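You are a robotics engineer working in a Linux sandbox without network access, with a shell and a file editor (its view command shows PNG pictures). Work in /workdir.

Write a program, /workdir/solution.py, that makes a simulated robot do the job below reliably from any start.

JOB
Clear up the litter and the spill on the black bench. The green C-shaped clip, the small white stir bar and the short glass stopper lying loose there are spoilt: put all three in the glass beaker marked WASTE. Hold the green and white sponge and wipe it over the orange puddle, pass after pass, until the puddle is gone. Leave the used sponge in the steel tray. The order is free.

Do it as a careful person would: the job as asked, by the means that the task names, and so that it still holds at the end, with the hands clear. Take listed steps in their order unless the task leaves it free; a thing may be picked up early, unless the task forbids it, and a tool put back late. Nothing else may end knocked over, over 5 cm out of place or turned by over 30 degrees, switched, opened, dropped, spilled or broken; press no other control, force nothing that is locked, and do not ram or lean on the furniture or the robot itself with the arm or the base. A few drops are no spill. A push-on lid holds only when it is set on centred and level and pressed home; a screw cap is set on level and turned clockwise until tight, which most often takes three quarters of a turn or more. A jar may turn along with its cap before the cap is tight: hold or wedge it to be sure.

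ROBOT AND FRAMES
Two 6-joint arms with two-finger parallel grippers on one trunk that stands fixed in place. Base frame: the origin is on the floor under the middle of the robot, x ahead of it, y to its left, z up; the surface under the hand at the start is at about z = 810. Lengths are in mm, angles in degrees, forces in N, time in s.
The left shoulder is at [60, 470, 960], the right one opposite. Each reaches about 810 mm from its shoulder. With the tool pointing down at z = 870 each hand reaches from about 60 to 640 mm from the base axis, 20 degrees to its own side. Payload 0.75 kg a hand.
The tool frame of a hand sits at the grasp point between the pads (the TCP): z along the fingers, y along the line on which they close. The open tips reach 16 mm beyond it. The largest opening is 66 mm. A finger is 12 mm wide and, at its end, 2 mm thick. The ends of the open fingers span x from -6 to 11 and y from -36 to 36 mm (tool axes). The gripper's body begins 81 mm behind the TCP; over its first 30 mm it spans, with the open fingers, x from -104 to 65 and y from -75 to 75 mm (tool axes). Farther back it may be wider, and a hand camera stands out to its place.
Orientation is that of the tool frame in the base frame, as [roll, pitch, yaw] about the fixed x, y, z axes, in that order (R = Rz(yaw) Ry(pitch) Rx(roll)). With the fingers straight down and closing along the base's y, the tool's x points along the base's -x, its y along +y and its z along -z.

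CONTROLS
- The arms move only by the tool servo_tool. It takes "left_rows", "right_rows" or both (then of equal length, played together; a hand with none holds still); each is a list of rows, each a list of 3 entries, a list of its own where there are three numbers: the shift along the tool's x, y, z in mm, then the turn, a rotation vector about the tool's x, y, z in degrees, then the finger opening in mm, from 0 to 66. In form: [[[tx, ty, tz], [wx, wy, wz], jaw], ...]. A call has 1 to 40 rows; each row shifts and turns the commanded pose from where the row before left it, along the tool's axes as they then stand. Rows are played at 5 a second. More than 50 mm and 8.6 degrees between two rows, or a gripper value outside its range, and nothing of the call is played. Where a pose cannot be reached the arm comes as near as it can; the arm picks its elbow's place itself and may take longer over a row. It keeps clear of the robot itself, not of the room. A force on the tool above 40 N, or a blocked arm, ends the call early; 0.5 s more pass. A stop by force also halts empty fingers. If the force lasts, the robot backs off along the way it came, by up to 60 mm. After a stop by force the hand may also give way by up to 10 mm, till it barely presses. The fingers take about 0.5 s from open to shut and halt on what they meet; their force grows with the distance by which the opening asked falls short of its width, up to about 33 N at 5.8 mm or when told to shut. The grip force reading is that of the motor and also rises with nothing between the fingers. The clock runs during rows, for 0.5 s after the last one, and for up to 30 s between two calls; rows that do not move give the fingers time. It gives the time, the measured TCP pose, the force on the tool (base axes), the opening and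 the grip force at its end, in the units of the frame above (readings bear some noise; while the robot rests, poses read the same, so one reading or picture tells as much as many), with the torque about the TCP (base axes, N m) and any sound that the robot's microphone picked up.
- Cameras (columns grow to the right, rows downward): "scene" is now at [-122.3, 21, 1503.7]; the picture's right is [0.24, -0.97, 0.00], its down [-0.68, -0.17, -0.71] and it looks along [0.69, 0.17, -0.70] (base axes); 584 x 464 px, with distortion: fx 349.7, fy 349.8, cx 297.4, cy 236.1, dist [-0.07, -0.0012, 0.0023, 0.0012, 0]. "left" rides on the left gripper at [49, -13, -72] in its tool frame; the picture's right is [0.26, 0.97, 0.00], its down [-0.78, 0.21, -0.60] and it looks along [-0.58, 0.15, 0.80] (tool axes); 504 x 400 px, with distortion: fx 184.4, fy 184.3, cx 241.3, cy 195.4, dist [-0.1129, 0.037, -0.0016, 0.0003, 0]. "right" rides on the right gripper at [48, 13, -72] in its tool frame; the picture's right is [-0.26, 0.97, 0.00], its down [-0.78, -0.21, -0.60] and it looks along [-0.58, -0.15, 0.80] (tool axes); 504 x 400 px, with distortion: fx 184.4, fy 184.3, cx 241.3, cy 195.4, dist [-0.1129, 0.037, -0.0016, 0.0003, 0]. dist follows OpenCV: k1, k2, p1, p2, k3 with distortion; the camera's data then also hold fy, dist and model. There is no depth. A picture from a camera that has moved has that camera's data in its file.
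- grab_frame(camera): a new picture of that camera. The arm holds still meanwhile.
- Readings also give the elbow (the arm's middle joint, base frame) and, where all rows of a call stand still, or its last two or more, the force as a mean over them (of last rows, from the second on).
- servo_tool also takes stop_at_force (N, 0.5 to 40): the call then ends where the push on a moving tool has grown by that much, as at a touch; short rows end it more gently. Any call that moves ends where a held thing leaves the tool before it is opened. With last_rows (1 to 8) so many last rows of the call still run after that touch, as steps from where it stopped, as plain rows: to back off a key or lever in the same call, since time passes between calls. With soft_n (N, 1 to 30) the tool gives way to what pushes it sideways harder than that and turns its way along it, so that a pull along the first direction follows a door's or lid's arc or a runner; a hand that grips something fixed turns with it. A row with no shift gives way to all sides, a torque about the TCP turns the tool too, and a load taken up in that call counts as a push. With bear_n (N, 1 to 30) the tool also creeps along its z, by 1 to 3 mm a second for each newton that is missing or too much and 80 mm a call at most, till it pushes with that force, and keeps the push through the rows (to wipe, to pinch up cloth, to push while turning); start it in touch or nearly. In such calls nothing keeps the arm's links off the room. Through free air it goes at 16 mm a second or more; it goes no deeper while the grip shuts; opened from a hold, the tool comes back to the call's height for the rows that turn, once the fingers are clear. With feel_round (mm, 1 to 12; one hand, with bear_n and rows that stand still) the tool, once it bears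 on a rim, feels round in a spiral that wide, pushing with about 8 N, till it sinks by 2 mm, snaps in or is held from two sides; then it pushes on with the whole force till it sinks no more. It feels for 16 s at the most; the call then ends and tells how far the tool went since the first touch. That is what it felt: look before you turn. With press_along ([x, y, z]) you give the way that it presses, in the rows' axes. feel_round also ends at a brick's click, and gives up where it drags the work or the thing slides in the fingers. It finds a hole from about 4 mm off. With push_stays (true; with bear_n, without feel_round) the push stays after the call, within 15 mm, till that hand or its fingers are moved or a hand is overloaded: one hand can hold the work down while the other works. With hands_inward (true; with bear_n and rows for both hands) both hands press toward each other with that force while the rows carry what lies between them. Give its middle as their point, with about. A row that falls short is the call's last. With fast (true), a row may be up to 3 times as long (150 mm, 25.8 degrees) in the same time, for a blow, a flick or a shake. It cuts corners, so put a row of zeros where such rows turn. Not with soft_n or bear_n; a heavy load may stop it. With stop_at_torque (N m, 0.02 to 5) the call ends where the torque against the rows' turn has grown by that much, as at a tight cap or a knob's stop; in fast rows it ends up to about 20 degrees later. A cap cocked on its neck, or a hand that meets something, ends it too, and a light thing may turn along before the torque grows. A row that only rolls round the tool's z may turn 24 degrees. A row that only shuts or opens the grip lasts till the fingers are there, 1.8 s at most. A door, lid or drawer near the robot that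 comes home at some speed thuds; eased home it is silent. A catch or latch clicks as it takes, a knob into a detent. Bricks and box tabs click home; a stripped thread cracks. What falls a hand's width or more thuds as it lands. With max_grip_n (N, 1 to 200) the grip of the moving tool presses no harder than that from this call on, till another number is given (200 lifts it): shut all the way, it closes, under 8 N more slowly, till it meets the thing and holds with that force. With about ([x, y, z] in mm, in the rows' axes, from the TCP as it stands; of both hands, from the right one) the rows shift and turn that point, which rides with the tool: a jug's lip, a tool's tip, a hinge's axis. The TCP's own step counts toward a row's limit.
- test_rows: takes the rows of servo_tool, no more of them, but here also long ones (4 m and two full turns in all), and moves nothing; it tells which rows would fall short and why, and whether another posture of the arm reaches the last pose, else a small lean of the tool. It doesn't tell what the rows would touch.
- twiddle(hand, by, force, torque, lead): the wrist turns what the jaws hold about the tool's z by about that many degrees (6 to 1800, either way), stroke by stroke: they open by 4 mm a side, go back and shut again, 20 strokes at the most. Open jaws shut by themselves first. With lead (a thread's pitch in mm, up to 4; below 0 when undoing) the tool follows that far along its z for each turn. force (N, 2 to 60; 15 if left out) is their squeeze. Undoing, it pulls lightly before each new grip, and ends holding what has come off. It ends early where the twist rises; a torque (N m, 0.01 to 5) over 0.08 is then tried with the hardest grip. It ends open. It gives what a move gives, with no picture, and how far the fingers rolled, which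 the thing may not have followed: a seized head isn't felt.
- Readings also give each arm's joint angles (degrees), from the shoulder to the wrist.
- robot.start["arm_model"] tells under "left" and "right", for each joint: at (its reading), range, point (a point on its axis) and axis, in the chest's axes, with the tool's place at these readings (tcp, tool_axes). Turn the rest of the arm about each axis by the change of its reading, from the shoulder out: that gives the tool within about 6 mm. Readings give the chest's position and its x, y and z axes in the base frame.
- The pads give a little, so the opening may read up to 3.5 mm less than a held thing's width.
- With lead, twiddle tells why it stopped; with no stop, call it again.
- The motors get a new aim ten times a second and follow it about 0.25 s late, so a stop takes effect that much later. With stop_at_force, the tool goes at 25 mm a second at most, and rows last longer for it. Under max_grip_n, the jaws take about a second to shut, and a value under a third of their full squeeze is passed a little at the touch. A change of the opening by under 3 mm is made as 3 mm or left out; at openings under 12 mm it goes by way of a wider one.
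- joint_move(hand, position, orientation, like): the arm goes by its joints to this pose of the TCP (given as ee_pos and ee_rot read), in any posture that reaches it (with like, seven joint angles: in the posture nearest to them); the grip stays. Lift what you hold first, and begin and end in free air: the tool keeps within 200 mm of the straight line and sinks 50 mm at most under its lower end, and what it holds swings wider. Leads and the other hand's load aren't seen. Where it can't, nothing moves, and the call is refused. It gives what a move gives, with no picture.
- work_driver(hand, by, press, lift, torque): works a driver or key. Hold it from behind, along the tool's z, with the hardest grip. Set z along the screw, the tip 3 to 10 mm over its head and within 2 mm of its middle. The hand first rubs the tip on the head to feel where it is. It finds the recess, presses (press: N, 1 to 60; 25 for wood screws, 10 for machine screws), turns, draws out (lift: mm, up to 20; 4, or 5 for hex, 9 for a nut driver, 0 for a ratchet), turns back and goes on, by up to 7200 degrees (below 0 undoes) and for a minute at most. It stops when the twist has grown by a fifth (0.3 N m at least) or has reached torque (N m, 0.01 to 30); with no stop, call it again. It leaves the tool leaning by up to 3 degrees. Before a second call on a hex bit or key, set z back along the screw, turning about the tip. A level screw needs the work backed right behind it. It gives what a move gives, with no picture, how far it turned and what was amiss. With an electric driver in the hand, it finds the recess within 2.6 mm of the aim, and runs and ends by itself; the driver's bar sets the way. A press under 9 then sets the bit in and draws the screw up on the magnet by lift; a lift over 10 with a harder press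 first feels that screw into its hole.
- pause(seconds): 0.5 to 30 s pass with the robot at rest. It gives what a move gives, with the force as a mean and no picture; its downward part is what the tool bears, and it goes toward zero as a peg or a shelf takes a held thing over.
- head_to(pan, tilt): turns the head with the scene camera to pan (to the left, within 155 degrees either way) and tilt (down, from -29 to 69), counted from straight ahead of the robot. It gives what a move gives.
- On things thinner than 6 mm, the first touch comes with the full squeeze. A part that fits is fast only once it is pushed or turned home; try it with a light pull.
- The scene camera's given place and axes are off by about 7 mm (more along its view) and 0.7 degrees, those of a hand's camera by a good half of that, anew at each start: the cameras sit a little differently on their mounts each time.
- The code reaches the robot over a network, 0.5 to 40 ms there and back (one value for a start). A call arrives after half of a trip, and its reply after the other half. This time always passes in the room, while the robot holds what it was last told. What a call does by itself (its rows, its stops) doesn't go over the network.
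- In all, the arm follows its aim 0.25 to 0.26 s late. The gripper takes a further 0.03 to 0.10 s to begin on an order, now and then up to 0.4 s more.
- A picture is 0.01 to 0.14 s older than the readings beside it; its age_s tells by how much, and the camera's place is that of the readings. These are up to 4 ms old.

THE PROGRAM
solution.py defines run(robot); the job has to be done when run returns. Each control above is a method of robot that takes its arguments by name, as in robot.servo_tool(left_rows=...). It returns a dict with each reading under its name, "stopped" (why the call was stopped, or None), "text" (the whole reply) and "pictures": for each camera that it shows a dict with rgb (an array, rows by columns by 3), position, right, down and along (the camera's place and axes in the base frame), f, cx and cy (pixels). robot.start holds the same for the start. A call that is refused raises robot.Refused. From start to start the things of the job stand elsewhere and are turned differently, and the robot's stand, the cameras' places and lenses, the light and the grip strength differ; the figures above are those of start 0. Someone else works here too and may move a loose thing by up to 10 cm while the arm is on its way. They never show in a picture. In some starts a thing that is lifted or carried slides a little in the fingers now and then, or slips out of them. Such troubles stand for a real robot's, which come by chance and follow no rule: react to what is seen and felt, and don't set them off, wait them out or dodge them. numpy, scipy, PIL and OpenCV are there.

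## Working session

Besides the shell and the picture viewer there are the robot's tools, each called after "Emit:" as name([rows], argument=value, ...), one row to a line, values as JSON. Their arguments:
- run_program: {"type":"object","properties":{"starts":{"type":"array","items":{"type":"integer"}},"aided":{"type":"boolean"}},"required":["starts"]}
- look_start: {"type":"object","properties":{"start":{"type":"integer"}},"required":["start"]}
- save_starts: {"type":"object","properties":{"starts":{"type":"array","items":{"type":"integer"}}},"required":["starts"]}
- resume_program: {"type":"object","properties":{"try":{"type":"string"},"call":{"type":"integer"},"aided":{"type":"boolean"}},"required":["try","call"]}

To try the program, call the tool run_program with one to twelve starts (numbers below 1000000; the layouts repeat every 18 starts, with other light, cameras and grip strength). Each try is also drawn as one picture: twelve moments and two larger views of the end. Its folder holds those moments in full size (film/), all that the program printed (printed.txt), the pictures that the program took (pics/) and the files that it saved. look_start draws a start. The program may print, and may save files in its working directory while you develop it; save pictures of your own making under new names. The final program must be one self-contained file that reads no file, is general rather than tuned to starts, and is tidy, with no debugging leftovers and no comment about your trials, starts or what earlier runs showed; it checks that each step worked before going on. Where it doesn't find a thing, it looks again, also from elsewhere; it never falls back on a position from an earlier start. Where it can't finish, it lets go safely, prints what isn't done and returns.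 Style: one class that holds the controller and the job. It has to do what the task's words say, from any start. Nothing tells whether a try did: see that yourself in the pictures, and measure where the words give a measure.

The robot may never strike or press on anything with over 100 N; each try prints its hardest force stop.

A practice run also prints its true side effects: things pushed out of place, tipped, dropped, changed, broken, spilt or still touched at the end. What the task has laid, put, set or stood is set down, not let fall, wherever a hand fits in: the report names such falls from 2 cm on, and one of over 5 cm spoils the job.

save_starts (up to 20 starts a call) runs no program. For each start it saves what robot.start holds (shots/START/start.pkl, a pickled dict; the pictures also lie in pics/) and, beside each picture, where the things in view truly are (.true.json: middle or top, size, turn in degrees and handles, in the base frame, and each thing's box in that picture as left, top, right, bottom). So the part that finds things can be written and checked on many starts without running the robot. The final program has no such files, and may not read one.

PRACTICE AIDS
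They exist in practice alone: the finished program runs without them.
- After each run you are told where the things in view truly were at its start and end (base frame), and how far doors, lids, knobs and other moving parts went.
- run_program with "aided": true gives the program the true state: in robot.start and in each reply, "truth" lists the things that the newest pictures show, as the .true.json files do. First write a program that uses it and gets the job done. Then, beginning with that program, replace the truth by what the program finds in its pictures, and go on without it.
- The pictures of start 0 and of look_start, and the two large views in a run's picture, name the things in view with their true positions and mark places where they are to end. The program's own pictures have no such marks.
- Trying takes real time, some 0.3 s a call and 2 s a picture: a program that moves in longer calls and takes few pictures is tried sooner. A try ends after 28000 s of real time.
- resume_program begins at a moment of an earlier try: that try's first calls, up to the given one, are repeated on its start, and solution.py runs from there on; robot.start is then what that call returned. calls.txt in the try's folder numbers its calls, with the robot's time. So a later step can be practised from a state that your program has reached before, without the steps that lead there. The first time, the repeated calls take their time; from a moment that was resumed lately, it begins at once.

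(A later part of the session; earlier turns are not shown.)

```bash
cd /workdir && ls && cat build.sh && cat cleaner.py
```

```text
ana.py
arm.py
build.sh
cleaner.py
core.py
dev.py
errfit.py
errmodel.py
final.py
final_old.py
fingerfit.py
lanes_dbg.py
lg.py
log.txt
mont.py
my
p2.py
p3.py
p4.py
pics
pnp0.py
probe_lib.py
replay.py
runs
shapes.py
shots
solution.py
sp.py
sp2.py
start0
t_lanes.py
t_scene.py
tail.py
tools_sum.py
wander.py
wet_dbg.py
x1.py
x2.py
x3.py
x4.py
#!/bin/sh
cd /workdir
cat core.py arm.py cleaner.py > final.py
if [ "$1" = final ]; then cp final.py solution.py; else cat final.py tail.py $1 > solution.py; fi
python3 -c "import ast;ast.parse(open('solution.py').read())"


# ---------------------------------------------------------------- the job

# How each thing is taken: the fingers' opening, the height of their ends, the
# widths that a good hold may have, and the thing's own height.
GRIPS = {"stopper": SimpleNamespace(opening=38.0, height=18.0, widths=(14, 36), top=36.0),
         "clip": SimpleNamespace(opening=44.0, height=2.5, widths=(8, 34), top=12.0),
         "stir bar": SimpleNamespace(opening=28.0, height=1.2, widths=(3, 12), top=8.0),
         "sponge": SimpleNamespace(opening=OPEN, height=10.0, widths=(8, 60), top=32.0)}
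LITTER = ["stopper", "clip", "stir bar"]
GRIP_FORCE = 13.0
SLACK = 0.5                                            # by which the first joint falls short of its aim
BEAKER_LEAN = 14.0                                     # keeps the hand off what stands behind the beaker
# One finger goes down beside the sponge and then shoves it along: its end's way from the
# sponge's side and its height, and the roll that at first keeps the other finger higher.
SHOVE, SHOVE_HEIGHT, SHOVE_ROLL = (-8.0, 11.0), 26.0, 20.0
SNUG = 60.0                                            # opening at which both fingers just touch the sponge
TRAY_FLOOR, TRAY_DEPTH = np.array([170.0, 110.0]), 4.0
ZONE = np.array([[190.0, -330.0], [700.0, 600.0]])     # the part of the bench that is searched
TRAVEL = 175.0                                         # height of the finger ends between places
LOOKOUTS = [((380, 220), 235, -20), ((400, 180), 175, -70), ((400, 220), 195, 40),
            ((330, 20), 175, -60), ((300, 340), 175, -30), ((480, 90), 175, -40),
            ((500, 380), 175, -10), ((260, 160), 175, -55)]
# By how much a thing's patch is usually larger than its shape, the play in that, and the most misfit.
LIKENESS = {"stir bar": (0.7, 1.5, 0.7), "clip": (1.3, 2.5, 1.6), "stopper": (1.3, 2.8, 1.5),
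            "sponge": (0.0, 3.5, 2.0), "tray": (1.5, 8.0, 3.0)}


def sightings_of(view, name, low, high, leeway=1.0):
    """The places in a rectangle of the bench that pass for the named thing, each with a merit."""
    if name == "beaker":
        found = [fit for fit in find_beaker(view, low, high) if fit.score > 0.33 and abs(fit.grown) < 4 * leeway]
        merits = [fit.score * fit.share for fit in found]
    elif name == "puddle":
        found = find_puddle(view, low, high)
        merits = [fit.area / 5000 for fit in found]
    else:
        found = find_tray(view, low, high) if name == "tray" else find_things(view, name, low, high)
        usual, play, rough = LIKENESS[name]
        merits = [1 - (np.hypot((fit.grown - usual) / play, fit.misfit / rough) / leeway) ** 2 for fit in found]
    for fit, merit in zip(found, merits):
        fit.merit = merit * (1.0 if fit.whole else 0.5)
    return [fit for fit in found if fit.merit > 0]


class BenchCleaner:
    """Does the job with the left arm, and calibrates that arm from what it sees on the way."""

    def __init__(self, robot):
        self.robot = robot
        self.reading = robot.start
        self.model = robot.start["arm_model"]["left"]
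        view, (position, rotation) = make_view(robot.start["pictures"]["left"]), read_pose(robot.start)
        self.mount = rotation.T @ (view.position - position), rotation.T @ view.axes
        self.errors = np.zeros(len(SPREADS))
        self.marks = []         # places on the bench that have been seen
        self.rays = []          # the sightings of these marks
        self.things = {}        # the newest sighting of each thing
        self.spill = None       # the points that the puddle covered when it was first seen
        self.jaw = OPEN
        self.held = None        # what the hand has taken, where, and its outline in the tool frame
        self.done = set()

    # ------------------------------------------------------------ moving

    def pose(self):
        return true_pose(posture(self.reading, self.model), self.errors)

    def play(self, rows, hand="left", **options):
        """Plays rows and tells whether they ran to their end."""
        for first in range(0, len(rows), 40):
            self.reading = self.robot.servo_tool(**{hand + "_rows": rows[first:first + 40]}, **options)
            if self.reading["stopped"]:
                return False
        return True

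    def still(self, count):
        return [[[0, 0, 0], [0, 0, 0], float(self.jaw)]] * count

    def step(self, goal, stride=40.0, rest=1, **options):
        """Moves the hand by as much as it is away from a pose."""
        read, true = read_pose(self.reading), self.pose()
        aim = goal[0] + read[0] - true[0], read[1] @ true[1].T @ goal[1]
        return self.play(rows_through(poses_between(read, aim, stride), self.jaw) + self.still(rest), **options)

    def miss(self, goal):
        """By how much the hand is off a pose: sideways, in height and in angle."""
        position, rotation = self.pose()
        off = position + rotation @ TIP - goal[0] - goal[1] @ TIP
        return np.linalg.norm(off[:2]), off[2], np.degrees(Rotation.from_matrix(rotation @ goal[1].T).magnitude())

    def move(self, goal, within=15.0):
        for _ in range(4):
            self.step(goal)
            aside, above, angle = self.miss(goal)
            if max(aside, abs(above)) < within and angle < 4:
                return
        if max(aside, abs(above)) > 2 * within:
            raise RuntimeError("the arm does not get where it is sent")

    def rise(self):
        position, rotation = self.pose()
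        tips = position + rotation @ TIP
        if tips[2] < BENCH + TRAVEL - 25:
            self.step((position + UP * min(80.0, BENCH + TRAVEL + 15 - tips[2]), rotation), stride=25.0)
            self.move(within_reach(tips[:2], TRAVEL, rotation), 25.0)

    def travel(self, xy, rotation, height=TRAVEL):
        """Goes up, and over everything to a place."""
        self.rise()
        self.move(within_reach(xy, height, rotation))

    def sink(self, goal, heights):
        """Comes down to a pose in stages, each making up for the lag of the one before.

        Tells whether the hand got there without meeting something."""
        for height in heights:
            self.step(raised(goal, height), stride=15.0)
        for _ in range(3):
            if self.miss(goal)[1] < 0.7 or self.reading["left_force"][2] > 15:
                break
            self.step(goal)
        return self.miss(goal)[1] < 2.0

    def set_jaw(self, opening, **options):
        """Opens or shuts the fingers, and waits till they stand still."""
        self.jaw = opening
        for _ in range(5):
            before = self.reading["left_width"]
            self.play(self.still(3), **options)
            if min(abs(self.reading["left_width"] - width) for width in (before, opening)) < 1.5:
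                break

    def park_right_arm(self):
        start, goal = read_pose(self.reading, "right"), (np.array([300.0, -440.0, 1150.0]), pointing(0))
        if start[0][1] > -400:
            self.play(rows_through(poses_between(start, goal, 40.0), OPEN), "right")

    # ------------------------------------------------------------ seeing

    def look(self, camera="left"):
        view = make_view(self.robot.grab_frame(camera=camera)["pictures"][camera])
        view.given, view.width = (view.position, view.axes), self.reading["left_width"]
        view.stance = posture(self.reading, self.model) if camera == "left" else None
        self.aim(view)
        position, rotation = self.pose()
        parts = [finger_points(view.width, side) for side in (-1, 1)] + ([self.held.points] if self.held else [])
        for part in parts:
            hidden = project(view, part @ rotation.T + position)
            cv2.fillConvexPoly(view.free, cv2.convexHull(np.clip(hidden, -999, 1999).astype(np.int32)), 0)
        return view

    def camera_pose(self, stance, given, errors):
        if stance is None:
            return given[0] + errors[15:18], turn(errors[12:15]) @ given[1]
        position, rotation = true_pose(stance, errors)
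        return position + rotation @ self.mount[0], rotation @ self.mount[1]

    def aim(self, view):
        view.position, view.axes = self.camera_pose(view.stance, view.given, self.errors)

    def calibrate_mount(self):
        """Finds how the camera sits on the hand, from the fingers held up against the wall."""
        fits = []
        for position, yaw in (((400, 300, 1060), 0), ((400, 150, 1060), -20), ((400, 420, 1060), 10)):
            self.move((np.array(position, float), pointing(yaw, 65)), 25.0)
            views = []
            for opening in (40.0, OPEN):
                self.set_jaw(opening)
                views.append(self.look())
            fits.append(fit_mount(views, self.mount))
            if fits[-1][1] > 0.7:
                break
        self.mount = max(fits, key=lambda fit: fit[1])[0]

    def add_ray(self, view, name, fit, mark):
        """Keeps a sighting for the calibration; with no mark given, it starts a new one."""
        level = BENCH + LEVELS[name]
        if mark is None:
            mark = len(self.marks)
            self.marks.append(np.array(fit.xy))
        ray = (np.r_[fit.xy, level] - view.position) @ view.axes
        if fit.whole and name != "tray":
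            spread = (0.2 + 0.3 * np.linalg.norm(ray) / view.focal[0]) * (1 if name in ("clip", "stir bar") else 1.6)
            self.rays.append(SimpleNamespace(view=view, mark=mark, level=level, spread=spread,
                                             way=ray / np.linalg.norm(ray)))
        fit.view, fit.mark, fit.level, fit.ray = view, mark, level, ray
        return mark

    def calibrate(self):
        """Finds the errors of the arm and the head with which all sightings of each mark agree."""
        by_hand = [ray for ray in self.rays if ray.view.stance is not None]
        by_head = [ray for ray in self.rays if ray.view.stance is None]
        if not by_hand:
            return
        stances = [np.array(part) for part in zip(*(ray.view.stance for ray in by_hand))]
        givens = [np.array([ray.view.given[part] for ray in by_head]).reshape(shape)
                  for part, shape in ((0, (-1, 3)), (1, (-1, 3, 3)))]
        marks, levels, spreads, ways = (np.array([getattr(ray, key) for ray in by_hand + by_head])
                                        for key in ("mark", "level", "spread", "way"))
        known = np.ravel(self.marks)

        def residual(guess):
            errors, places = guess[:len(SPREADS)], guess[len(SPREADS):]
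            positions, axes = (np.concatenate(part) for part in zip(self.camera_pose(stances, None, errors),
                                                                    self.camera_pose(None, givens, errors)))
            local = np.einsum("ni,nij->nj", np.c_[places.reshape(-1, 2)[marks], levels] - positions, axes)
            off = local - ways * np.linalg.norm(local, axis=1)[:, None]
            return np.r_[np.ravel(off / spreads[:, None]), errors / SPREADS, (places - known) / 200]

        best = least_squares(residual, np.r_[self.errors, known], loss="soft_l1", max_nfev=60).x
        self.errors, self.marks = best[:len(SPREADS)], list(best[len(SPREADS):].reshape(-1, 2))
        for fit in self.things.values():
            self.aim(fit.view)
            fit.xy = cast(fit.view, fit.view.position + fit.view.axes @ fit.ray, fit.level)

    def calibrate_roughly(self, views):
        """A first calibration, from the things that nothing else can be taken for."""
        marks = {}
        for view in views:
            for name in ("sponge", "clip", "puddle", "beaker"):
                fits = [fit for fit in sightings_of(view, name, *ZONE, leeway=2.5) if fit.whole
                        and (name not in marks or np.linalg.norm(fit.xy - self.marks[marks[name]]) < 90)]
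                if fits:
                    marks[name] = self.add_ray(view, name, max(fits, key=lambda fit: fit.merit), marks.get(name))
        self.calibrate()
        self.marks, self.rays = [], []

    def overview(self):
        """A picture from the head, with the arm out of the way."""
        self.travel((300, 450), pointing(0), 250)
        return self.look("scene")

    def agree(self, views, name):
        """The sightings of a thing at the place on which the views agree best."""
        fits = []
        for view in views:
            if name not in view.found:
                view.found[name] = sightings_of(view, name, *ZONE)
            fits += [(view, fit) for fit in view.found[name]]
        near = 25.0 if name == "tray" else 8.0
        groups = [[(view, fit) for view, fit in fits if np.linalg.norm(fit.xy - seed.xy) < near] for _, seed in fits]
        groups = [group for group in groups if len(group) > 1 or name in ("sponge", "puddle", "tray")]
        return max(groups, key=lambda group: sum(fit.merit for _, fit in group), default=[])

    def survey(self, wanted):
        """Looks over the bench, and from more and more places while a wanted thing is missing."""
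        views = [self.overview()]
        for count, (xy, height, yaw) in enumerate(LOOKOUTS, 1):
            self.travel(xy, pointing(yaw), height)
            views.append(self.look())
            if count == 3 and not self.rays:
                self.calibrate_roughly(views)
            for view in views:
                self.aim(view)
                view.found = getattr(view, "found", {})
            if count >= 3 and all(self.agree(views, name) for name in wanted):
                break
        for name in LEVELS:
            group, mark = self.agree(views, name), None
            self.things.pop(name, None)
            for view, fit in sorted(group, key=lambda pair: pair[1].merit / pair[1].grain):
                mark = self.add_ray(view, name, fit, mark)
                self.things[name] = fit
        self.calibrate()
        return views

    def sight(self, view, name, span):
        """Looks for a thing in a view, round where it was. Tells how far it is from there, or None."""
        before = self.things[name]
        fits = sightings_of(view, name, before.xy - span, before.xy + span)
        if not fits:
            return None
        fit = max(fits, key=lambda fit: fit.merit - np.linalg.norm(fit.xy - before.xy) / 200)
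        moved = np.linalg.norm(fit.xy - before.xy)
        self.add_ray(view, name, fit, before.mark if moved < 5 else None)
        self.things[name] = fit
< truncated lines 325-358 >
...    choices = [(0.5 * abs(askew) + 0.4 * lean, pointing(fit.yaw + twist + askew, lean, toward))
                       for twist in (0, 180) for askew in (0, -15, 15, -30, 30) for lean, toward in leans]
        points, plans = hand_points(grip.opening), []
        for cost, rotation in choices:
            height = max(grip.height, abs(rotation[2, 1]) * grip.opening / 2 + abs(rotation[2, 0]) * 5 + 0.8)
            cost += awkwardness(tips_at(fit.xy, height, rotation), points, obstacles) + 4 * (height - grip.height)
            plans.append((cost, height, rotation))
        return min(plans, key=lambda plan: plan[0])[1:]

    def plan_rest(self, lean):
        """The cost, place and orientation of setting the sponge in the tray, held with this lean."""
        tray, plans = self.things["tray"], []
        frame = turn(UP * tray.yaw)[:2, :2]
        for along, across, twist in product(range(-35, 36, 7), (-12, 0, 12), range(-40, 41, 8)):
            xy, yaw = tray.xy + frame @ (along, across), outward(tray.xy) + twist
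            corners = (placed(SHAPES["sponge"], xy, yaw)[:, :2] - tray.xy) @ frame
            spare = (TRAY_FLOOR / 2 - np.abs(corners)).min()
            reach = stretch(tips_at(xy, GRIPS["sponge"].height, pointing(yaw, lean)))
            plans.append((2 * max(15 - spare, 0) + max(reach - EASY_REACH, 0) + 20 * max(reach - FULL_REACH, 0)
                          + 0.3 * lean + 0.02 * abs(along), xy, pointing(yaw, lean)))
        return min(plans, key=lambda plan: plan[0])

    def plan_shove(self, goal):
        """The first and last pose of the shove, on the side of the sponge that has more room."""
        middle = goal[0] + goal[1] @ TIP + UP * (SHOVE_HEIGHT - GRIPS["sponge"].height)
        obstacles, plans = self.obstacles("sponge"), []
        for side in (-1, 1):
            across, finger, poses = side * goal[1][:, 1], TIP - (0, side * OPEN / 2, 0), []
            for shove, roll in zip(SHOVE, (SHOVE_ROLL, 0)):
                rotation = turn(roll * np.cross(across, UP)) @ goal[1]
                poses.append((middle + across * (shove - OPEN / 2) - rotation @ finger, rotation))
            plans.append((sum(awkwardness(pose, hand_points(OPEN), obstacles) for pose in poses), poses))
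        return min(plans, key=lambda plan: plan[0])[1]

    def plan_lane(self, wet, radius, twist):
        """The longest free arc about the shoulder near the wet points, and how well it covers each.

        On such an arc only the first joint moves, so the pressure stays even."""
        obstacles, points = self.obstacles("sponge"), np.vstack([hand_points(35.0), self.held.points])
        ways, step, spill = outward(wet.T), np.degrees(7 / radius), cKDTree(self.spill)
        stops = []
        for way in np.arange(ways.min() - 6 * step, ways.max() + 6 * step, step):
            xy, yaw = SHOULDER[:2] + radius * heading(way), way + twist
            pose = tips_at(xy, self.held.height, pointing(yaw, self.held.lean))
            room = room_round(pose, points, obstacles)
            free = (room > 8 and stretch(pose) < FULL_REACH
                    and spill.query(placed(SHAPES["sponge"], xy, yaw)[:, :2])[0].max() < 62)
            depth = (SPONGE[:2] / 2 - np.abs((wet - xy) @ turn(UP * yaw)[:2, :2])).min(1)
            stops.append(SimpleNamespace(pose=pose, room=room, free=free, depth=depth))
        lane = max((list(run) for free, run in groupby(stops, lambda stop: stop.free) if free), key=len, default=[])
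        if len(lane) < 4:
            return [], np.zeros(len(wet))
        cover = np.clip((np.max([stop.depth for stop in lane], axis=0) - 6) / 16, 0, 1) * min(len(lane) / 8, 1) ** 0.5
        return [stop.pose for stop in (lane if lane[0].room >= lane[-1].room else lane[::-1])], cover

    def plan_lanes(self, wet):
        """A few lanes, all with the same twist of the hand, that cover the wet points best."""
        radii, plans = np.linalg.norm(wet - SHOULDER[:2], axis=1), []
        for twist in (0, -30, 30, -60, 60, -90, 90, -115, 115):
            choices = [self.plan_lane(wet, radius, twist) for radius in np.arange(radii.min() - 24, radii.max() + 24, 8)]
            lanes, covered = [], np.zeros(len(wet))
            for _ in range(4):
                lane, cover = max(choices, key=lambda choice: np.maximum(choice[1], covered).sum())
                if np.maximum(cover, covered).mean() > covered.mean() + 0.02:
                    lanes, covered = lanes + [lane], np.maximum(cover, covered)
            plans.append((covered.mean() - 3e-4 * abs(twist), lanes))
            if covered.mean() > 0.97:
                break
        return max(plans, key=lambda plan: plan[0])[1]

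    # ------------------------------------------------------------ taking and letting go

    def close_in(self, name):
        """Comes down over a thing, looking again and again. Gives the pose for the grasp, or None."""
        for _ in range(4):
            height, rotation = self.plan_grasp(name)
            self.jaw = GRIPS[name].opening
            self.travel(self.things[name].xy, rotation)
            planned = self.things[name]
            for above, span in ((110, 150), (45, 110), (14, 90)):
                self.step(within_reach(self.things[name].xy, GRIPS[name].top + above, rotation))
                if self.sight(self.look(), name, span) is None:
                    return None
                now = self.things[name]
                turned = 0 if name == "stopper" else wrap(now.yaw - planned.yaw, 180)
                if np.linalg.norm(now.xy - planned.xy) > 15 or abs(turned) > 20:
                    break
                rotation, planned = turn(UP * turned) @ rotation, now
            else:
                return tips_at(now.xy, height, rotation)
        return None

    def settle(self, goal, aboves):
        """Comes down by small steps over a pose till the hand stands right above it."""
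        for count, above in enumerate(aboves):
            self.step(raised(goal, above))
            if count > 1 and self.miss(goal)[0] < 1.2:
                break

    def straddle(self, goal):
        """Gets the fingers round the sponge, which is as wide as they open. Gives the pose for the grasp.

        While one finger shoves the sponge, the other comes down right past its far edge."""
        first, last = self.plan_shove(goal)
        self.settle(first, (30.0, 24.0, 20.0, 18.0, 17.0))
        self.sink(first, [8.0, 2.0])
        self.step(last, stride=1.5)
        position, rotation = self.pose()
        goal = tips_at(position + rotation @ TIP, (goal[0] + goal[1] @ TIP)[2] - BENCH, goal[1])
        self.set_jaw(SNUG)
        return goal

    def pick(self, name):
        goal, grip = self.close_in(name), GRIPS[name]
        if goal is None:
            return False
        fit, floor = self.things[name], TRAY_DEPTH * (name == "sponge" and self.sponge_in_tray())
        over = grip.top - grip.height
        if name == "sponge":
            goal = self.straddle(raised(goal, floor))
            fit.xy = (goal[0] + goal[1] @ TIP)[:2]
        else:
            self.settle(goal, over + np.array([10.0, 7.0, 4.5, 3.5, 2.5, 2.0]))
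        if not self.sink(goal, [over / 2 if name != "sponge" else 7.0, 2.0]):
            return False
        self.set_jaw(0.0, max_grip_n=GRIP_FORCE)
        position, rotation = self.pose()
        outline = SHAPES[name] * [1.1, 1.1, 1]
        outline = np.vstack([outline + UP * 3, outline * [1, 1, 0] - UP * 3]) + UP * floor
        self.held = SimpleNamespace(name=name, xy=self.things.pop(name).xy, floor=floor, rotation=rotation,
                                    height=grip.height, lean=np.linalg.norm(swing_and_yaw(goal)[:3]),
                                    points=(placed(outline, fit.xy, fit.yaw) - position) @ rotation)
        return self.holds()

    def holds(self):
        least, most = GRIPS[self.held.name].widths
        return least < self.reading["left_width"] < most

    def release(self, opening):
        self.set_jaw(min(opening, OPEN))
        self.held = None
        self.rise()

    def set_down(self, xy, rotation, floor):
        """Lowers the held thing till it rests, from wherever the hand is over the place, and lets go."""
        self.sink(tips_at(xy, floor + self.held.height - 1, rotation), [45, 20, 8, 3])
        self.release(GRIPS[self.held.name].opening)

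    def let_go(self):
        """Puts back whatever is still in the hand, and takes the hand up."""
        if self.held and self.holds():
            self.travel(self.held.xy, self.held.rotation)
            self.set_down(self.held.xy, self.held.rotation, self.held.floor)
        elif self.held:
            self.release(self.reading["left_width"] + 14)
        self.rise()
        self.jaw = OPEN

    # ------------------------------------------------------------ the litter

    def drop_in_beaker(self):
        """Lowers the held piece into the beaker as far as the fingers fit, and lets go."""
        for _ in range(4):
            rotation = pointing(outward(self.things["beaker"].xy), BEAKER_LEAN)
            self.travel(self.things["beaker"].xy, rotation)
            for above in (None, 35):
                if above:
                    self.step(tips_at(self.things["beaker"].xy, RIM_HEIGHT + above, rotation))
                moved = self.sight(self.look(), "beaker", 130) if self.holds() else None
                if moved is None:
                    return False
                if moved > 15:
                    break
            else:
                opening = self.reading["left_width"] + 10
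                depth = float(np.clip(2.1 * (27 - opening / 2), 8, 28))
                mouth = tips_at(self.things["beaker"].xy, RIM_HEIGHT, rotation)
                for along in (-20, 0, depth / 2, depth):
                    self.step((mouth[0] + rotation[:, 2] * along, rotation), stride=15.0)
                if not self.holds():
                    return False
                self.release(opening)
                return True
        return False

    def lies_about(self, name):
        """Whether the piece has been seen on the bench, outside the beaker."""
        return name in self.things and not ("beaker" in self.things and np.linalg.norm(
            self.things[name].xy - self.things["beaker"].xy) < RIM_RADIUS)

    def clear_litter(self, name):
        for _ in range(5):
            if self.lies_about(name) and "beaker" in self.things:
                if self.pick(name) and self.drop_in_beaker():
                    return True
                self.let_go()
            self.survey([name, "beaker"])
            if not self.lies_about(name):
                return name in self.things
        return False

    # ------------------------------------------------------------ the spill

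    def stroke(self, lane, press):
        """Presses the sponge down at one end of a lane and wipes to and fro three times."""
        self.move(raised(lane[0], 40))
        self.sink(raised(lane[0], -press), [20, 9, 3])
        for end in [lane[-1], lane[0]] * 3:
            (position, rotation), sweep = read_pose(self.reading), outward(end[0]) - outward(self.pose()[0])
            sweep += np.sign(sweep) * SLACK
            arc = [(SHOULDER + turn(UP * angle) @ (position - SHOULDER), turn(UP * angle) @ rotation)
                   for angle in np.linspace(0, sweep, len(lane) // 2 + 1)]
            if not self.play(rows_through(arc, self.jaw)):
                break
        self.step(raised(self.pose(), 65))

    def wipe(self):
        """Wipes pass after pass till no tinge is left, or the sponge is lost."""
        for press in (4.0, 5.0, 6.0, 6.0, 7.0, 7.0, 7.0, None):
            middle = self.spill.mean(0)
            self.travel(middle + (20, 0), pointing(outward(middle), self.held.lean), TRAVEL + 15)
            if not self.holds():
                return False
            wet = find_wet(self.look("scene"), self.spill)
            if not len(wet):
                return True
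            lanes = self.plan_lanes(wet[::len(wet) // 400 + 1]) if press else []
            if not lanes:
                return False
            position, rotation = lanes[0][0]
            self.travel((position + rotation @ TIP)[:2], rotation)
            for lane in lanes:
                if self.holds():
                    self.stroke(lane, press)

    def put_in_tray(self):
        for _ in range(4):
            _, xy, rotation = self.plan_rest(self.held.lean)
            self.travel(xy, rotation)
            for height in (None, 90):
                if height:
                    self.step(tips_at(xy, height, rotation))
                if not self.holds():
                    return
                if (self.sight(self.look("scene"), "tray", 260) or 0) > 15:
                    break
            else:
                self.set_down(xy, rotation, TRAY_DEPTH)
                return

    def sponge_in_tray(self):
        if not {"sponge", "tray"} <= set(self.things):
            return False
        sponge, tray = self.things["sponge"], self.things["tray"]
        corners = (placed(SHAPES["sponge"], sponge.xy, sponge.yaw)[:, :2] - tray.xy) @ turn(UP * tray.yaw)[:2, :2]
        return bool((np.abs(corners) < TRAY_FLOOR / 2 + 18).all())

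    def clear_spill(self):
        for _ in range(5):
            if {"sponge", "tray"} <= set(self.things) and self.pick("sponge"):
                if "puddle" not in self.done and self.wipe():
                    self.done.add("puddle")
                if self.holds():
                    self.put_in_tray()
            self.let_go()
            self.survey(["sponge", "tray"])
            if "sponge" not in self.things or ("puddle" in self.done and self.sponge_in_tray()):
                return

    # ------------------------------------------------------------ the whole job

    def work(self):
        self.park_right_arm()
        self.reading = self.robot.head_to(pan=12, tilt=50)
        self.calibrate_mount()
        self.survey(list(LEVELS))
        for name in LITTER:
            if self.clear_litter(name):
                self.done.add(name)
        self.survey(["sponge", "tray", "beaker", "puddle"])
        if "puddle" in self.things:
            self.spill = self.things["puddle"].xy + self.things["puddle"].points
            self.clear_spill()
        if self.sponge_in_tray():
            self.done.add("sponge")

    def run(self):
        try:
            self.work()
        except (RuntimeError, self.robot.Refused) as trouble:
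            print("Stopped:", trouble)
            self.let_go()
        aims = {**{name: f"the {name} is not known to be in the beaker" for name in LITTER},
                "puddle": "the puddle is not wiped up", "sponge": "the sponge is not in the tray"}
        undone = [text for name, text in aims.items() if name not in self.done]
        print("Not done: " + "; ".join(undone) if undone else "All done.")


def run(robot):
    BenchCleaner(robot).run()
```

```bash
cd /workdir && cat arm.py
```

```text
# ---------------------------------------------------------------- the arm

SHOULDER = np.array([60.0, 470.0, 960.0])
WRIST = 200.0                           # from the wrist to the TCP
EASY_REACH, FULL_REACH = 560.0, 585.0   # from the shoulder to the wrist
JOINTS = [0, 1, 3, 4, 5, 6]
# Expected size of what is calibrated: the six joints' offsets, turn and shift
# of the hand, turn and shift of the head camera.
SPREADS = np.r_[1.5, 1, 1, 4, 2, 1.5, [0.4] * 3, [1.0] * 3, [0.6] * 3, [6.0] * 3]


def box_edges(xs, ys, z):
    """Points round a rectangle, at most 15 mm apart."""
    along_x, along_y = (np.linspace(low, high, (high - low) // 15 + 2) for low, high in (xs, ys))
    return [(x, y, z) for x in along_x for y in along_y if x in xs or y in ys]


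HAND_BODY = np.array(box_edges((-28, 32), (-75, 75), -76) + box_edges((32, 65), (-35, 10), -62)
                     + box_edges((-104, -40), (-25, 25), -105) + box_edges((-40, 35), (-32, 32), -150))


def hand_points(width):
    return np.vstack([finger_points(width, -1), finger_points(width, 1), HAND_BODY])


def read_pose(reading, hand="left"):
    return (np.array(reading[hand + "_ee_pos"], float),
            Rotation.from_euler("xyz", reading[hand + "_ee_rot"], degrees=True).as_matrix())


def outward(point):
    """The heading from the shoulder to a point."""
    return bearing((point[0] - SHOULDER[0], point[1] - SHOULDER[1]))


def pointing(yaw, lean=0.0, toward=None):
    """Fingers down and closing across the heading yaw, their ends leant toward a heading."""
    way = heading(yaw if toward is None else toward)
    return turn(lean * np.array([way[1], -way[0], 0])) @ turn(UP * yaw) @ np.diag([-1.0, 1, -1])


def tips_at(xy, height, rotation):
    """The pose that puts the finger ends at a height over a place on the bench."""
    return np.array([xy[0], xy[1], BENCH + height]) - rotation @ TIP, rotation


def raised(pose, by):
    return pose[0] + UP * by, pose[1]


def stretch(pose):
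    return np.linalg.norm(pose[0] - WRIST * pose[1][:, 2] - SHOULDER)


def within_reach(xy, height, rotation):
    """Like tips_at, but leaning outward as far as the arm needs to get there with ease."""
    for lean in range(0, 44, 4):
        pose = tips_at(xy, height, pointing(0, lean, outward(xy)) @ pointing(0).T @ rotation)
        if stretch(pose) < EASY_REACH + 10:
            break
    return pose


def swing_and_yaw(pose):
    """An orientation as a lean and a yaw, the yaw within half a turn of outward."""
    axis = np.cross(-UP, pose[1][:, 2])
    size = np.linalg.norm(axis)
    swing = axis / max(size, 1e-9) * np.degrees(np.arctan2(size, -pose[1][2, 2]))
    yaw = bearing(-(turn(-swing) @ pose[1])[:, 0])
    return np.r_[swing, outward(pose[0]) + wrap(yaw - outward(pose[0]))]


def poses_between(start, goal, stride):
    """A straight way that never winds the wrist through its stop."""
    first, last = swing_and_yaw(start), swing_and_yaw(goal)
    angle = np.linalg.norm((last - first)[:3]) + abs((last - first)[3])
    count = int(max(np.linalg.norm(goal[0] - start[0]) / stride, angle / 7.5)) + 1
    poses = []
    for share in np.arange(count + 1) / count:
        angles = first + share * (last - first)
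        poses.append((start[0] + share * (goal[0] - start[0]), turn(angles[:3]) @ pointing(angles[3])))
    return poses


def rows_through(poses, jaw):
    return [[(a[1].T @ (b[0] - a[0])).tolist(),
             Rotation.from_matrix(a[1].T @ b[1]).as_rotvec(degrees=True).tolist(), float(jaw)]
            for a, b in zip(poses, poses[1:])]


def posture(reading, model):
    """The hand's pose as it is read, and the direction and a point of every joint's axis."""
    rotation, shift, axes, points = np.eye(3), np.zeros(3), [], []
    for joint in JOINTS:
        axis, point = np.array(model["axis"][joint]), model["point"][joint] + UP * SHOULDER[2]
        axes.append(rotation @ axis)
        points.append(rotation @ point + shift)
        step = turn(axis * (reading["left_joint angles"][joint] - model["at"][joint]))
        shift, rotation = shift + rotation @ (point - step @ point), rotation @ step
    return (*read_pose(reading), np.array(axes), np.array(points))


def true_pose(stance, errors):
    """Where the hand is in a posture, or in a stack of them, given the arm's errors."""
    position, rotation, axes, points = stance
    position, rotation = position + rotation @ errors[9:12], rotation @ turn(errors[6:9])
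    for joint in reversed(range(6)):
        step, point = turn(axes[..., joint, :] * errors[joint]), points[..., joint, :]
        position, rotation = point + np.einsum("...ij,...j", step, position - point), step @ rotation
    return position, rotation


def clearance(points, obstacles):
    """Least distance of points from upright cylinders given as rows of x, y, radius, top."""
    beside = np.linalg.norm(points[:, None, :2] - obstacles[:, :2], axis=2) - obstacles[:, 2]
    above = points[:, None, 2] - obstacles[:, 3]
    outside = np.hypot(np.maximum(beside, 0), np.maximum(above, 0))
    return float(np.min(np.where(outside > 0, outside, np.maximum(beside, above)), initial=99.0))


def room_round(pose, points, obstacles):
    return clearance(points @ pose[1].T + pose[0], obstacles)


def awkwardness(pose, points, obstacles):
    """What speaks against a pose: a stretched arm, a wound wrist, and things close to the hand."""
    reach = max(stretch(pose), stretch(raised(pose, 50)))
    winding = abs(swing_and_yaw(pose)[3] - outward(pose[0]))
    room = room_round(pose, points, obstacles)
    return (max(reach - EASY_REACH, 0) + 20 * max(reach - FULL_REACH, 0) + 0.02 * winding
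            + 2 * max(winding - 125, 0) + 0.5 * max(20 - room, 0) + 8 * max(6 - room, 0))


def finger_edges(width):
    """Points on the fingers' outlines, and the outlines' direction at each."""
    points, ways = [], []
    for side in (-1, 1):
        for start, end, count in FINGER_EDGES:
            start, end = ((np.array(e, float) + [0, width / 2, 0]) * [1, side, 1] for e in (start, end))
            points += [start + share * (end - start) for share in (np.arange(count) + 0.5) / count]
            ways += [side * (end - start)] * count
    return np.array(points), np.array(ways)


def fit_mount(views, mount):
    """The camera's pose in the hand from pictures of the fingers, and the share of edges that fit."""
    def pixels(view, points, change):
        view.position, view.axes = mount[0] + change[:3], turn(change[3:]) @ mount[1]
        return project(view, points)

    def misfit(change, edges):
        return np.concatenate([((pixels(view, points, change) - found) * across).sum(1)
                               for view, points, found, across in edges])

    change, total = np.zeros(6), 0
    for span in (22, 12, 6, 3):
        edges, total, steps = [], 0, np.arange(-span, span, 0.25)
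        for view in views:
            points, ways = finger_edges(view.width)
            expected = pixels(view, points, change)
            across = (pixels(view, points + 0.01 * ways, change) - expected)[:, ::-1] * [1, -1]
            across /= np.linalg.norm(across, axis=1)[:, None]
            line = expected[:, None] + across[:, None] * steps[:, None]
            grey = map_coordinates(gaussian_filter(view.rgb.mean(2), 0.6), [line[..., 1], line[..., 0]], order=1)
            slope = np.gradient(grey, axis=1)
            found, sharp = expected + across * steps[slope.argmax(1)][:, None], slope.max(1) > 3
            edges.append((view, points[sharp], found[sharp], across[sharp]))
            total += len(points)
        change = least_squares(lambda c: np.r_[misfit(c, edges) / 0.4, c[:3] / 3, c[3:] / 0.3],
                               change, loss="soft_l1").x
    share = (np.abs(misfit(change, edges)) < 0.8).sum() / total
    return (mount[0] + change[:3], turn(change[3:]) @ mount[1]), share
```

```bash
cd /workdir && sed -n 245,300p cleaner.py; echo ------; cat tail.py; echo -----; cat x4.py; echo ----; cat x2.py
```

```text
        return max(groups, key=lambda group: sum(fit.merit for _, fit in group), default=[])

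    def survey(self, wanted):
        """Looks over the bench, and from more and more places while a wanted thing is missing."""
        views = [self.overview()]
        for count, (xy, height, yaw) in enumerate(LOOKOUTS, 1):
            self.travel(xy, pointing(yaw), height)
            views.append(self.look())
            if count == 3 and not self.rays:
                self.calibrate_roughly(views)
            for view in views:
                self.aim(view)
                view.found = getattr(view, "found", {})
            if count >= 3 and all(self.agree(views, name) for name in wanted):
                break
        for name in LEVELS:
            group, mark = self.agree(views, name), None
            self.things.pop(name, None)
            for view, fit in sorted(group, key=lambda pair: pair[1].merit / pair[1].grain):
                mark = self.add_ray(view, name, fit, mark)
                self.things[name] = fit
        self.calibrate()
        return views

    def sight(self, view, name, span):
        """Looks for a thing in a view, round where it was. Tells how far it is from there, or None."""
        before = self.things[name]
        fits = sightings_of(view, name, before.xy - span, before.xy + span)
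        if not fits:
            return None
        fit = max(fits, key=lambda fit: fit.merit - np.linalg.norm(fit.xy - before.xy) / 200)
        moved = np.linalg.norm(fit.xy - before.xy)
        self.add_ray(view, name, fit, before.mark if moved < 5 else None)
        self.things[name] = fit
        self.calibrate()
        return moved

    # ------------------------------------------------------------ choosing poses

    def obstacles(self, but):
        """Everything that is known to stand on the bench but one thing, as upright cylinders."""
        rows = [np.zeros((0, 4))]
        for name, fit in self.things.items():
            if name in (but, "puddle"):
                continue
            if name == "beaker":
                posts, radius, top = np.zeros((1, 3)), RIM_RADIUS + 4, RIM_HEIGHT + 2
            elif name == "sponge":
                posts, radius, top = np.array([(x, y, 0) for x in (-32, 0, 32) for y in (-17, 17)]), 19, 33
            elif name == "tray":
                posts, radius, top = np.array(box_edges((-106, 106), (-76, 76), 0)), 12, 43
            else:
                posts, radius, top = np.zeros((1, 3)), 17, GRIPS[name].top
            rows.append(np.c_[placed(posts, fit.xy, fit.yaw)[:, :2], [(radius, BENCH + top)] * len(posts)])
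        return np.vstack(rows)

------


# ======== development only
import pickle as _pk, time as _tm, traceback as _tb
_LOG = open('log.txt', 'w')
_N = {'joint clip': 'clip', 'glass stopper': 'stopper', 'waste beaker': 'beaker', 'steel tray': 'tray'}
def _p(*a): print(*a, file=_LOG, flush=True)
np.set_printoptions(suppress=True, linewidth=200, precision=1)
class _Spy:
    def __init__(s, robot):
        s.r = robot; s.start = robot.start; s.Refused = robot.Refused; s.calls = [('start', {}, robot.start)]; s.truth = {}; s.note(robot.start)
    def note(s, r):
        for t in r.get('truth', []):
            n = _N.get(t['name'], t['name']); c = np.array(t.get('centre', t.get('top')))
            if n == 'tray' and 'top' not in t: continue
            if n in LEVELS and n in s.truth:
                o = np.array(s.truth[n].get('centre', s.truth[n].get('top')))
                if np.linalg.norm(c - o) > 2.5: _p('  TRUTH', n, o, '->', c, 'tilt', t.get('tilt'))
            s.truth[n] = t
    def __getattr__(s, n):
        def f(**k):
            r = getattr(s.r, n)(**k); s.note(r); s.calls.append((n, k, r))
            if n == 'grab_frame': _p('  #%d pic' % (len(s.calls) - 1), k['camera'])
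            elif 'left_ee_pos' in r:
                _p('  #%d' % (len(s.calls) - 1), 't%.0f' % r['t'], len(k.get('left_rows', [])), np.array(r['left_ee_pos']), 'F', np.array(r['left_force']), 'w', r['left_width'], r['left_finger_force'], r['stopped'] or '')
            return r
        return f
def _wrap(name, after=None):
    g = getattr(BenchCleaner, name)
    def f(self, *a, **k):
        args = [x for x in a if isinstance(x, (str, int, float, list)) and len(str(x)) < 70]
        if not after: _p('>', name, args)
        r = g(self, *a, **k)
        if after: after(self, a, r)
        elif r is None or isinstance(r, (bool, np.bool_, float)): _p('<', name, r)
        return r
    setattr(BenchCleaner, name, f)
def _thing(self, n):
    f = self.things[n]; t = self.robot.truth.get(n)
    e = '' if t is None else 'ERR %s' % (f.xy - np.array(t.get('centre', t.get('top'))[:2]))
    return '%s %s grain %.1f yaw %.0f grown %.1f misfit %.2f merit %.2f whole %d %s' % (n, f.xy, f.grain, f.yaw, getattr(f, 'grown', 0), getattr(f, 'misfit', getattr(f, 'share', 0)), f.merit, f.whole, e)
def _survey(self, a, r):
    _p('SURVEY', a[0], 'views', len(r), 'rays', len(self.rays), 'errors', self.errors)
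    for n in self.things: _p('   ', _thing(self, n))
_wrap('survey', _survey)
_wrap('sight', lambda s, a, r: _p('   sight', None if r is None else round(r, 1), _thing(s, a[1])))
_wrap('step', lambda s, a, r: _p('      miss', np.array(s.miss(a[0])), 'tip z %.1f' % ((s.pose()[0] + s.pose()[1] @ TIP)[2] - BENCH), 'reach %.0f' % stretch(s.pose())))
for _n in ('calibrate_mount', 'clear_litter', 'pick', 'drop_in_beaker', 'set_down', 'clear_spill', 'wipe', 'stroke', 'put_in_tray', 'let_go'):
    if hasattr(BenchCleaner, _n): _wrap(_n)
_fw = find_wet
def find_wet(*a):
    r = _fw(*a); _p('   WET', len(r) * 2.25, r.mean(0) if len(r) else ''); return r
_wrap('plan_lanes', lambda s, a, r: _p('   LANES', [len(l) for l in r], [round(swing_and_yaw(l[0])[3] - outward(l[0][0])) for l in r], 'lean %.0f' % s.held.lean))
_fm = fit_mount
def fit_mount(v, m):
    r = _fm(v, m); _p('   mount', r[0][0], 'share %.2f' % r[1]); return r
_run = run
def run(robot):
    spy = _Spy(robot); t0 = _tm.process_time()
    try: _run(spy)
    except Exception:
        _p(_tb.format_exc()); print(_tb.format_exc()[-600:])
    finally:
        _p('cpu %.0f' % (_tm.process_time() - t0))
        for c in spy.calls:
            for p in c[2].get('pictures', {}).values(): p['rgb'] = cv2.imencode('.png', np.asarray(p['rgb']))[1]
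        _pk.dump(spy.calls, open('log.pkl', 'wb'))
-----
def _work(self):
    self.park_right_arm(); self.reading = self.robot.head_to(pan=12, tilt=50)
    self.calibrate_mount(); self.survey(list(LEVELS))
    goal = self.close_in('sponge'); R = goal[1]; rec = []
    for k, e in enumerate([0, 1, -1, 2, -2, 3, -3, 4.5, -4.5, 0]):
        if k:
            self.step(tips_at(self.things['sponge'].xy, 60, R)); self.step(tips_at(self.things['sponge'].xy, 46, R))
            y0 = self.things['sponge'].yaw
            if self.sight(self.look(), 'sponge', 90) is None: print('lost'); break
            R = turn(UP * wrap(self.things['sponge'].yaw - y0, 180)) @ R
        g = tips_at(self.things['sponge'].xy + e * R[:2, 1], 32, R)
        self.settle(g, (10, 8, 6, 5, 4.5, 4))
        out = []
        for d in (0, -4, -9):
            self.step(raised(g, d)); p, Q = self.pose(); t = self.robot.truth['sponge']
            out.append('[e%.1f z%.0f top%.0f f%.1f]' % ((p + Q @ TIP - np.r_[self.things['sponge'].xy, 0]) @ R[:, 1], (p + Q @ TIP)[2] - BENCH, t['top_z'] - 842, self.reading['left_finger_force']))
        v = self.look(); rec.append((e, v.rgb, v.free, v.position, v.axes, v.focal, v.centre, v.dist, self.pose(), t))
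        self.step(raised(self.pose(), 42)); t = self.robot.truth['sponge']
        print(e, ' '.join(out), 'after', t['top_z'] - 842)
    _pk.dump(rec, open('rec.pkl', 'wb'))
BenchCleaner.work = _work
----
def _work(self):
    self.park_right_arm(); self.reading = self.robot.head_to(pan=12, tilt=50)
    self.calibrate_mount(); self.survey(list(LEVELS))
    rng = np.random.default_rng(int(self.robot.start['left_ee_pos'][0] * 10))
    home = self.things['sponge'].xy.copy(); yaw0 = self.things['sponge'].yaw
    ci = self.close_in
    for k in range(12):
        err = np.array([0, [0, 3, -3][k % 3], 0]); dz = [0, 0, 0, 2, 2, 2, -2, -2, -2, 0, 0, 0][k]
        def close_in(n):
            g = ci(n)
            return None if g is None else (g[0] + g[1] @ err + UP * dz, g[1])
        self.close_in = close_in
        n0 = len(self.robot.calls); ok = self.pick('sponge')
        tops = [t['top_z'] for c in self.robot.calls[n0:] for t in c[2].get('truth', []) if t['name'] == 'sponge']
        if not ok: print(k, 'pick failed', tops[-9:]); self.let_go(); self.survey(['sponge']); 
        if 'sponge' not in self.things and not ok: break
        if not ok: continue
        w = self.reading['left_width']; self.rise(); t = self.robot.truth['sponge']; p, R = self.pose()
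        if k == 0: self.look()
        print(k, 'err', err[1], dz, 'lean %.0f' % self.held.lean, 'w', w, self.reading['left_width'], 'tops', [int(z - 842) for z in tops[-11:]], 'over tips %.0f %.0f' % (t['centre'][2] - (p + R @ TIP)[2], t['top_z'] - t['centre'][2]))
        if w < 26: self.look(); break
        best = None
        for _ in range(30):
            xy = home + rng.uniform(-25, 25, 2); yaw = outward(xy) + rng.uniform(-100, 100); R = pointing(yaw, self.held.lean)
            room = room_round(tips_at(xy, 10, R), np.vstack([hand_points(66.), self.held.points]), self.obstacles('sponge'))
            if best is None or min(room, 30) > best[0]: best = (min(room, 30), xy, R, yaw)
        _, xy, R, yaw = best
        self.travel(xy, R); self.set_down(xy, R, 0)
        self.things['sponge'] = SimpleNamespace(xy=xy, yaw=yaw, mark=None, view=self.things['tray'].view, ray=None)
        v = self.look(); b = self.things.pop('sponge'); fits = sightings_of(v, 'sponge', xy - 120, xy + 120)
        if not fits: print('lost'); break
        self.add_ray(v, 'sponge', fits[0], None); self.things['sponge'] = fits[0]
BenchCleaner.work = _work
```

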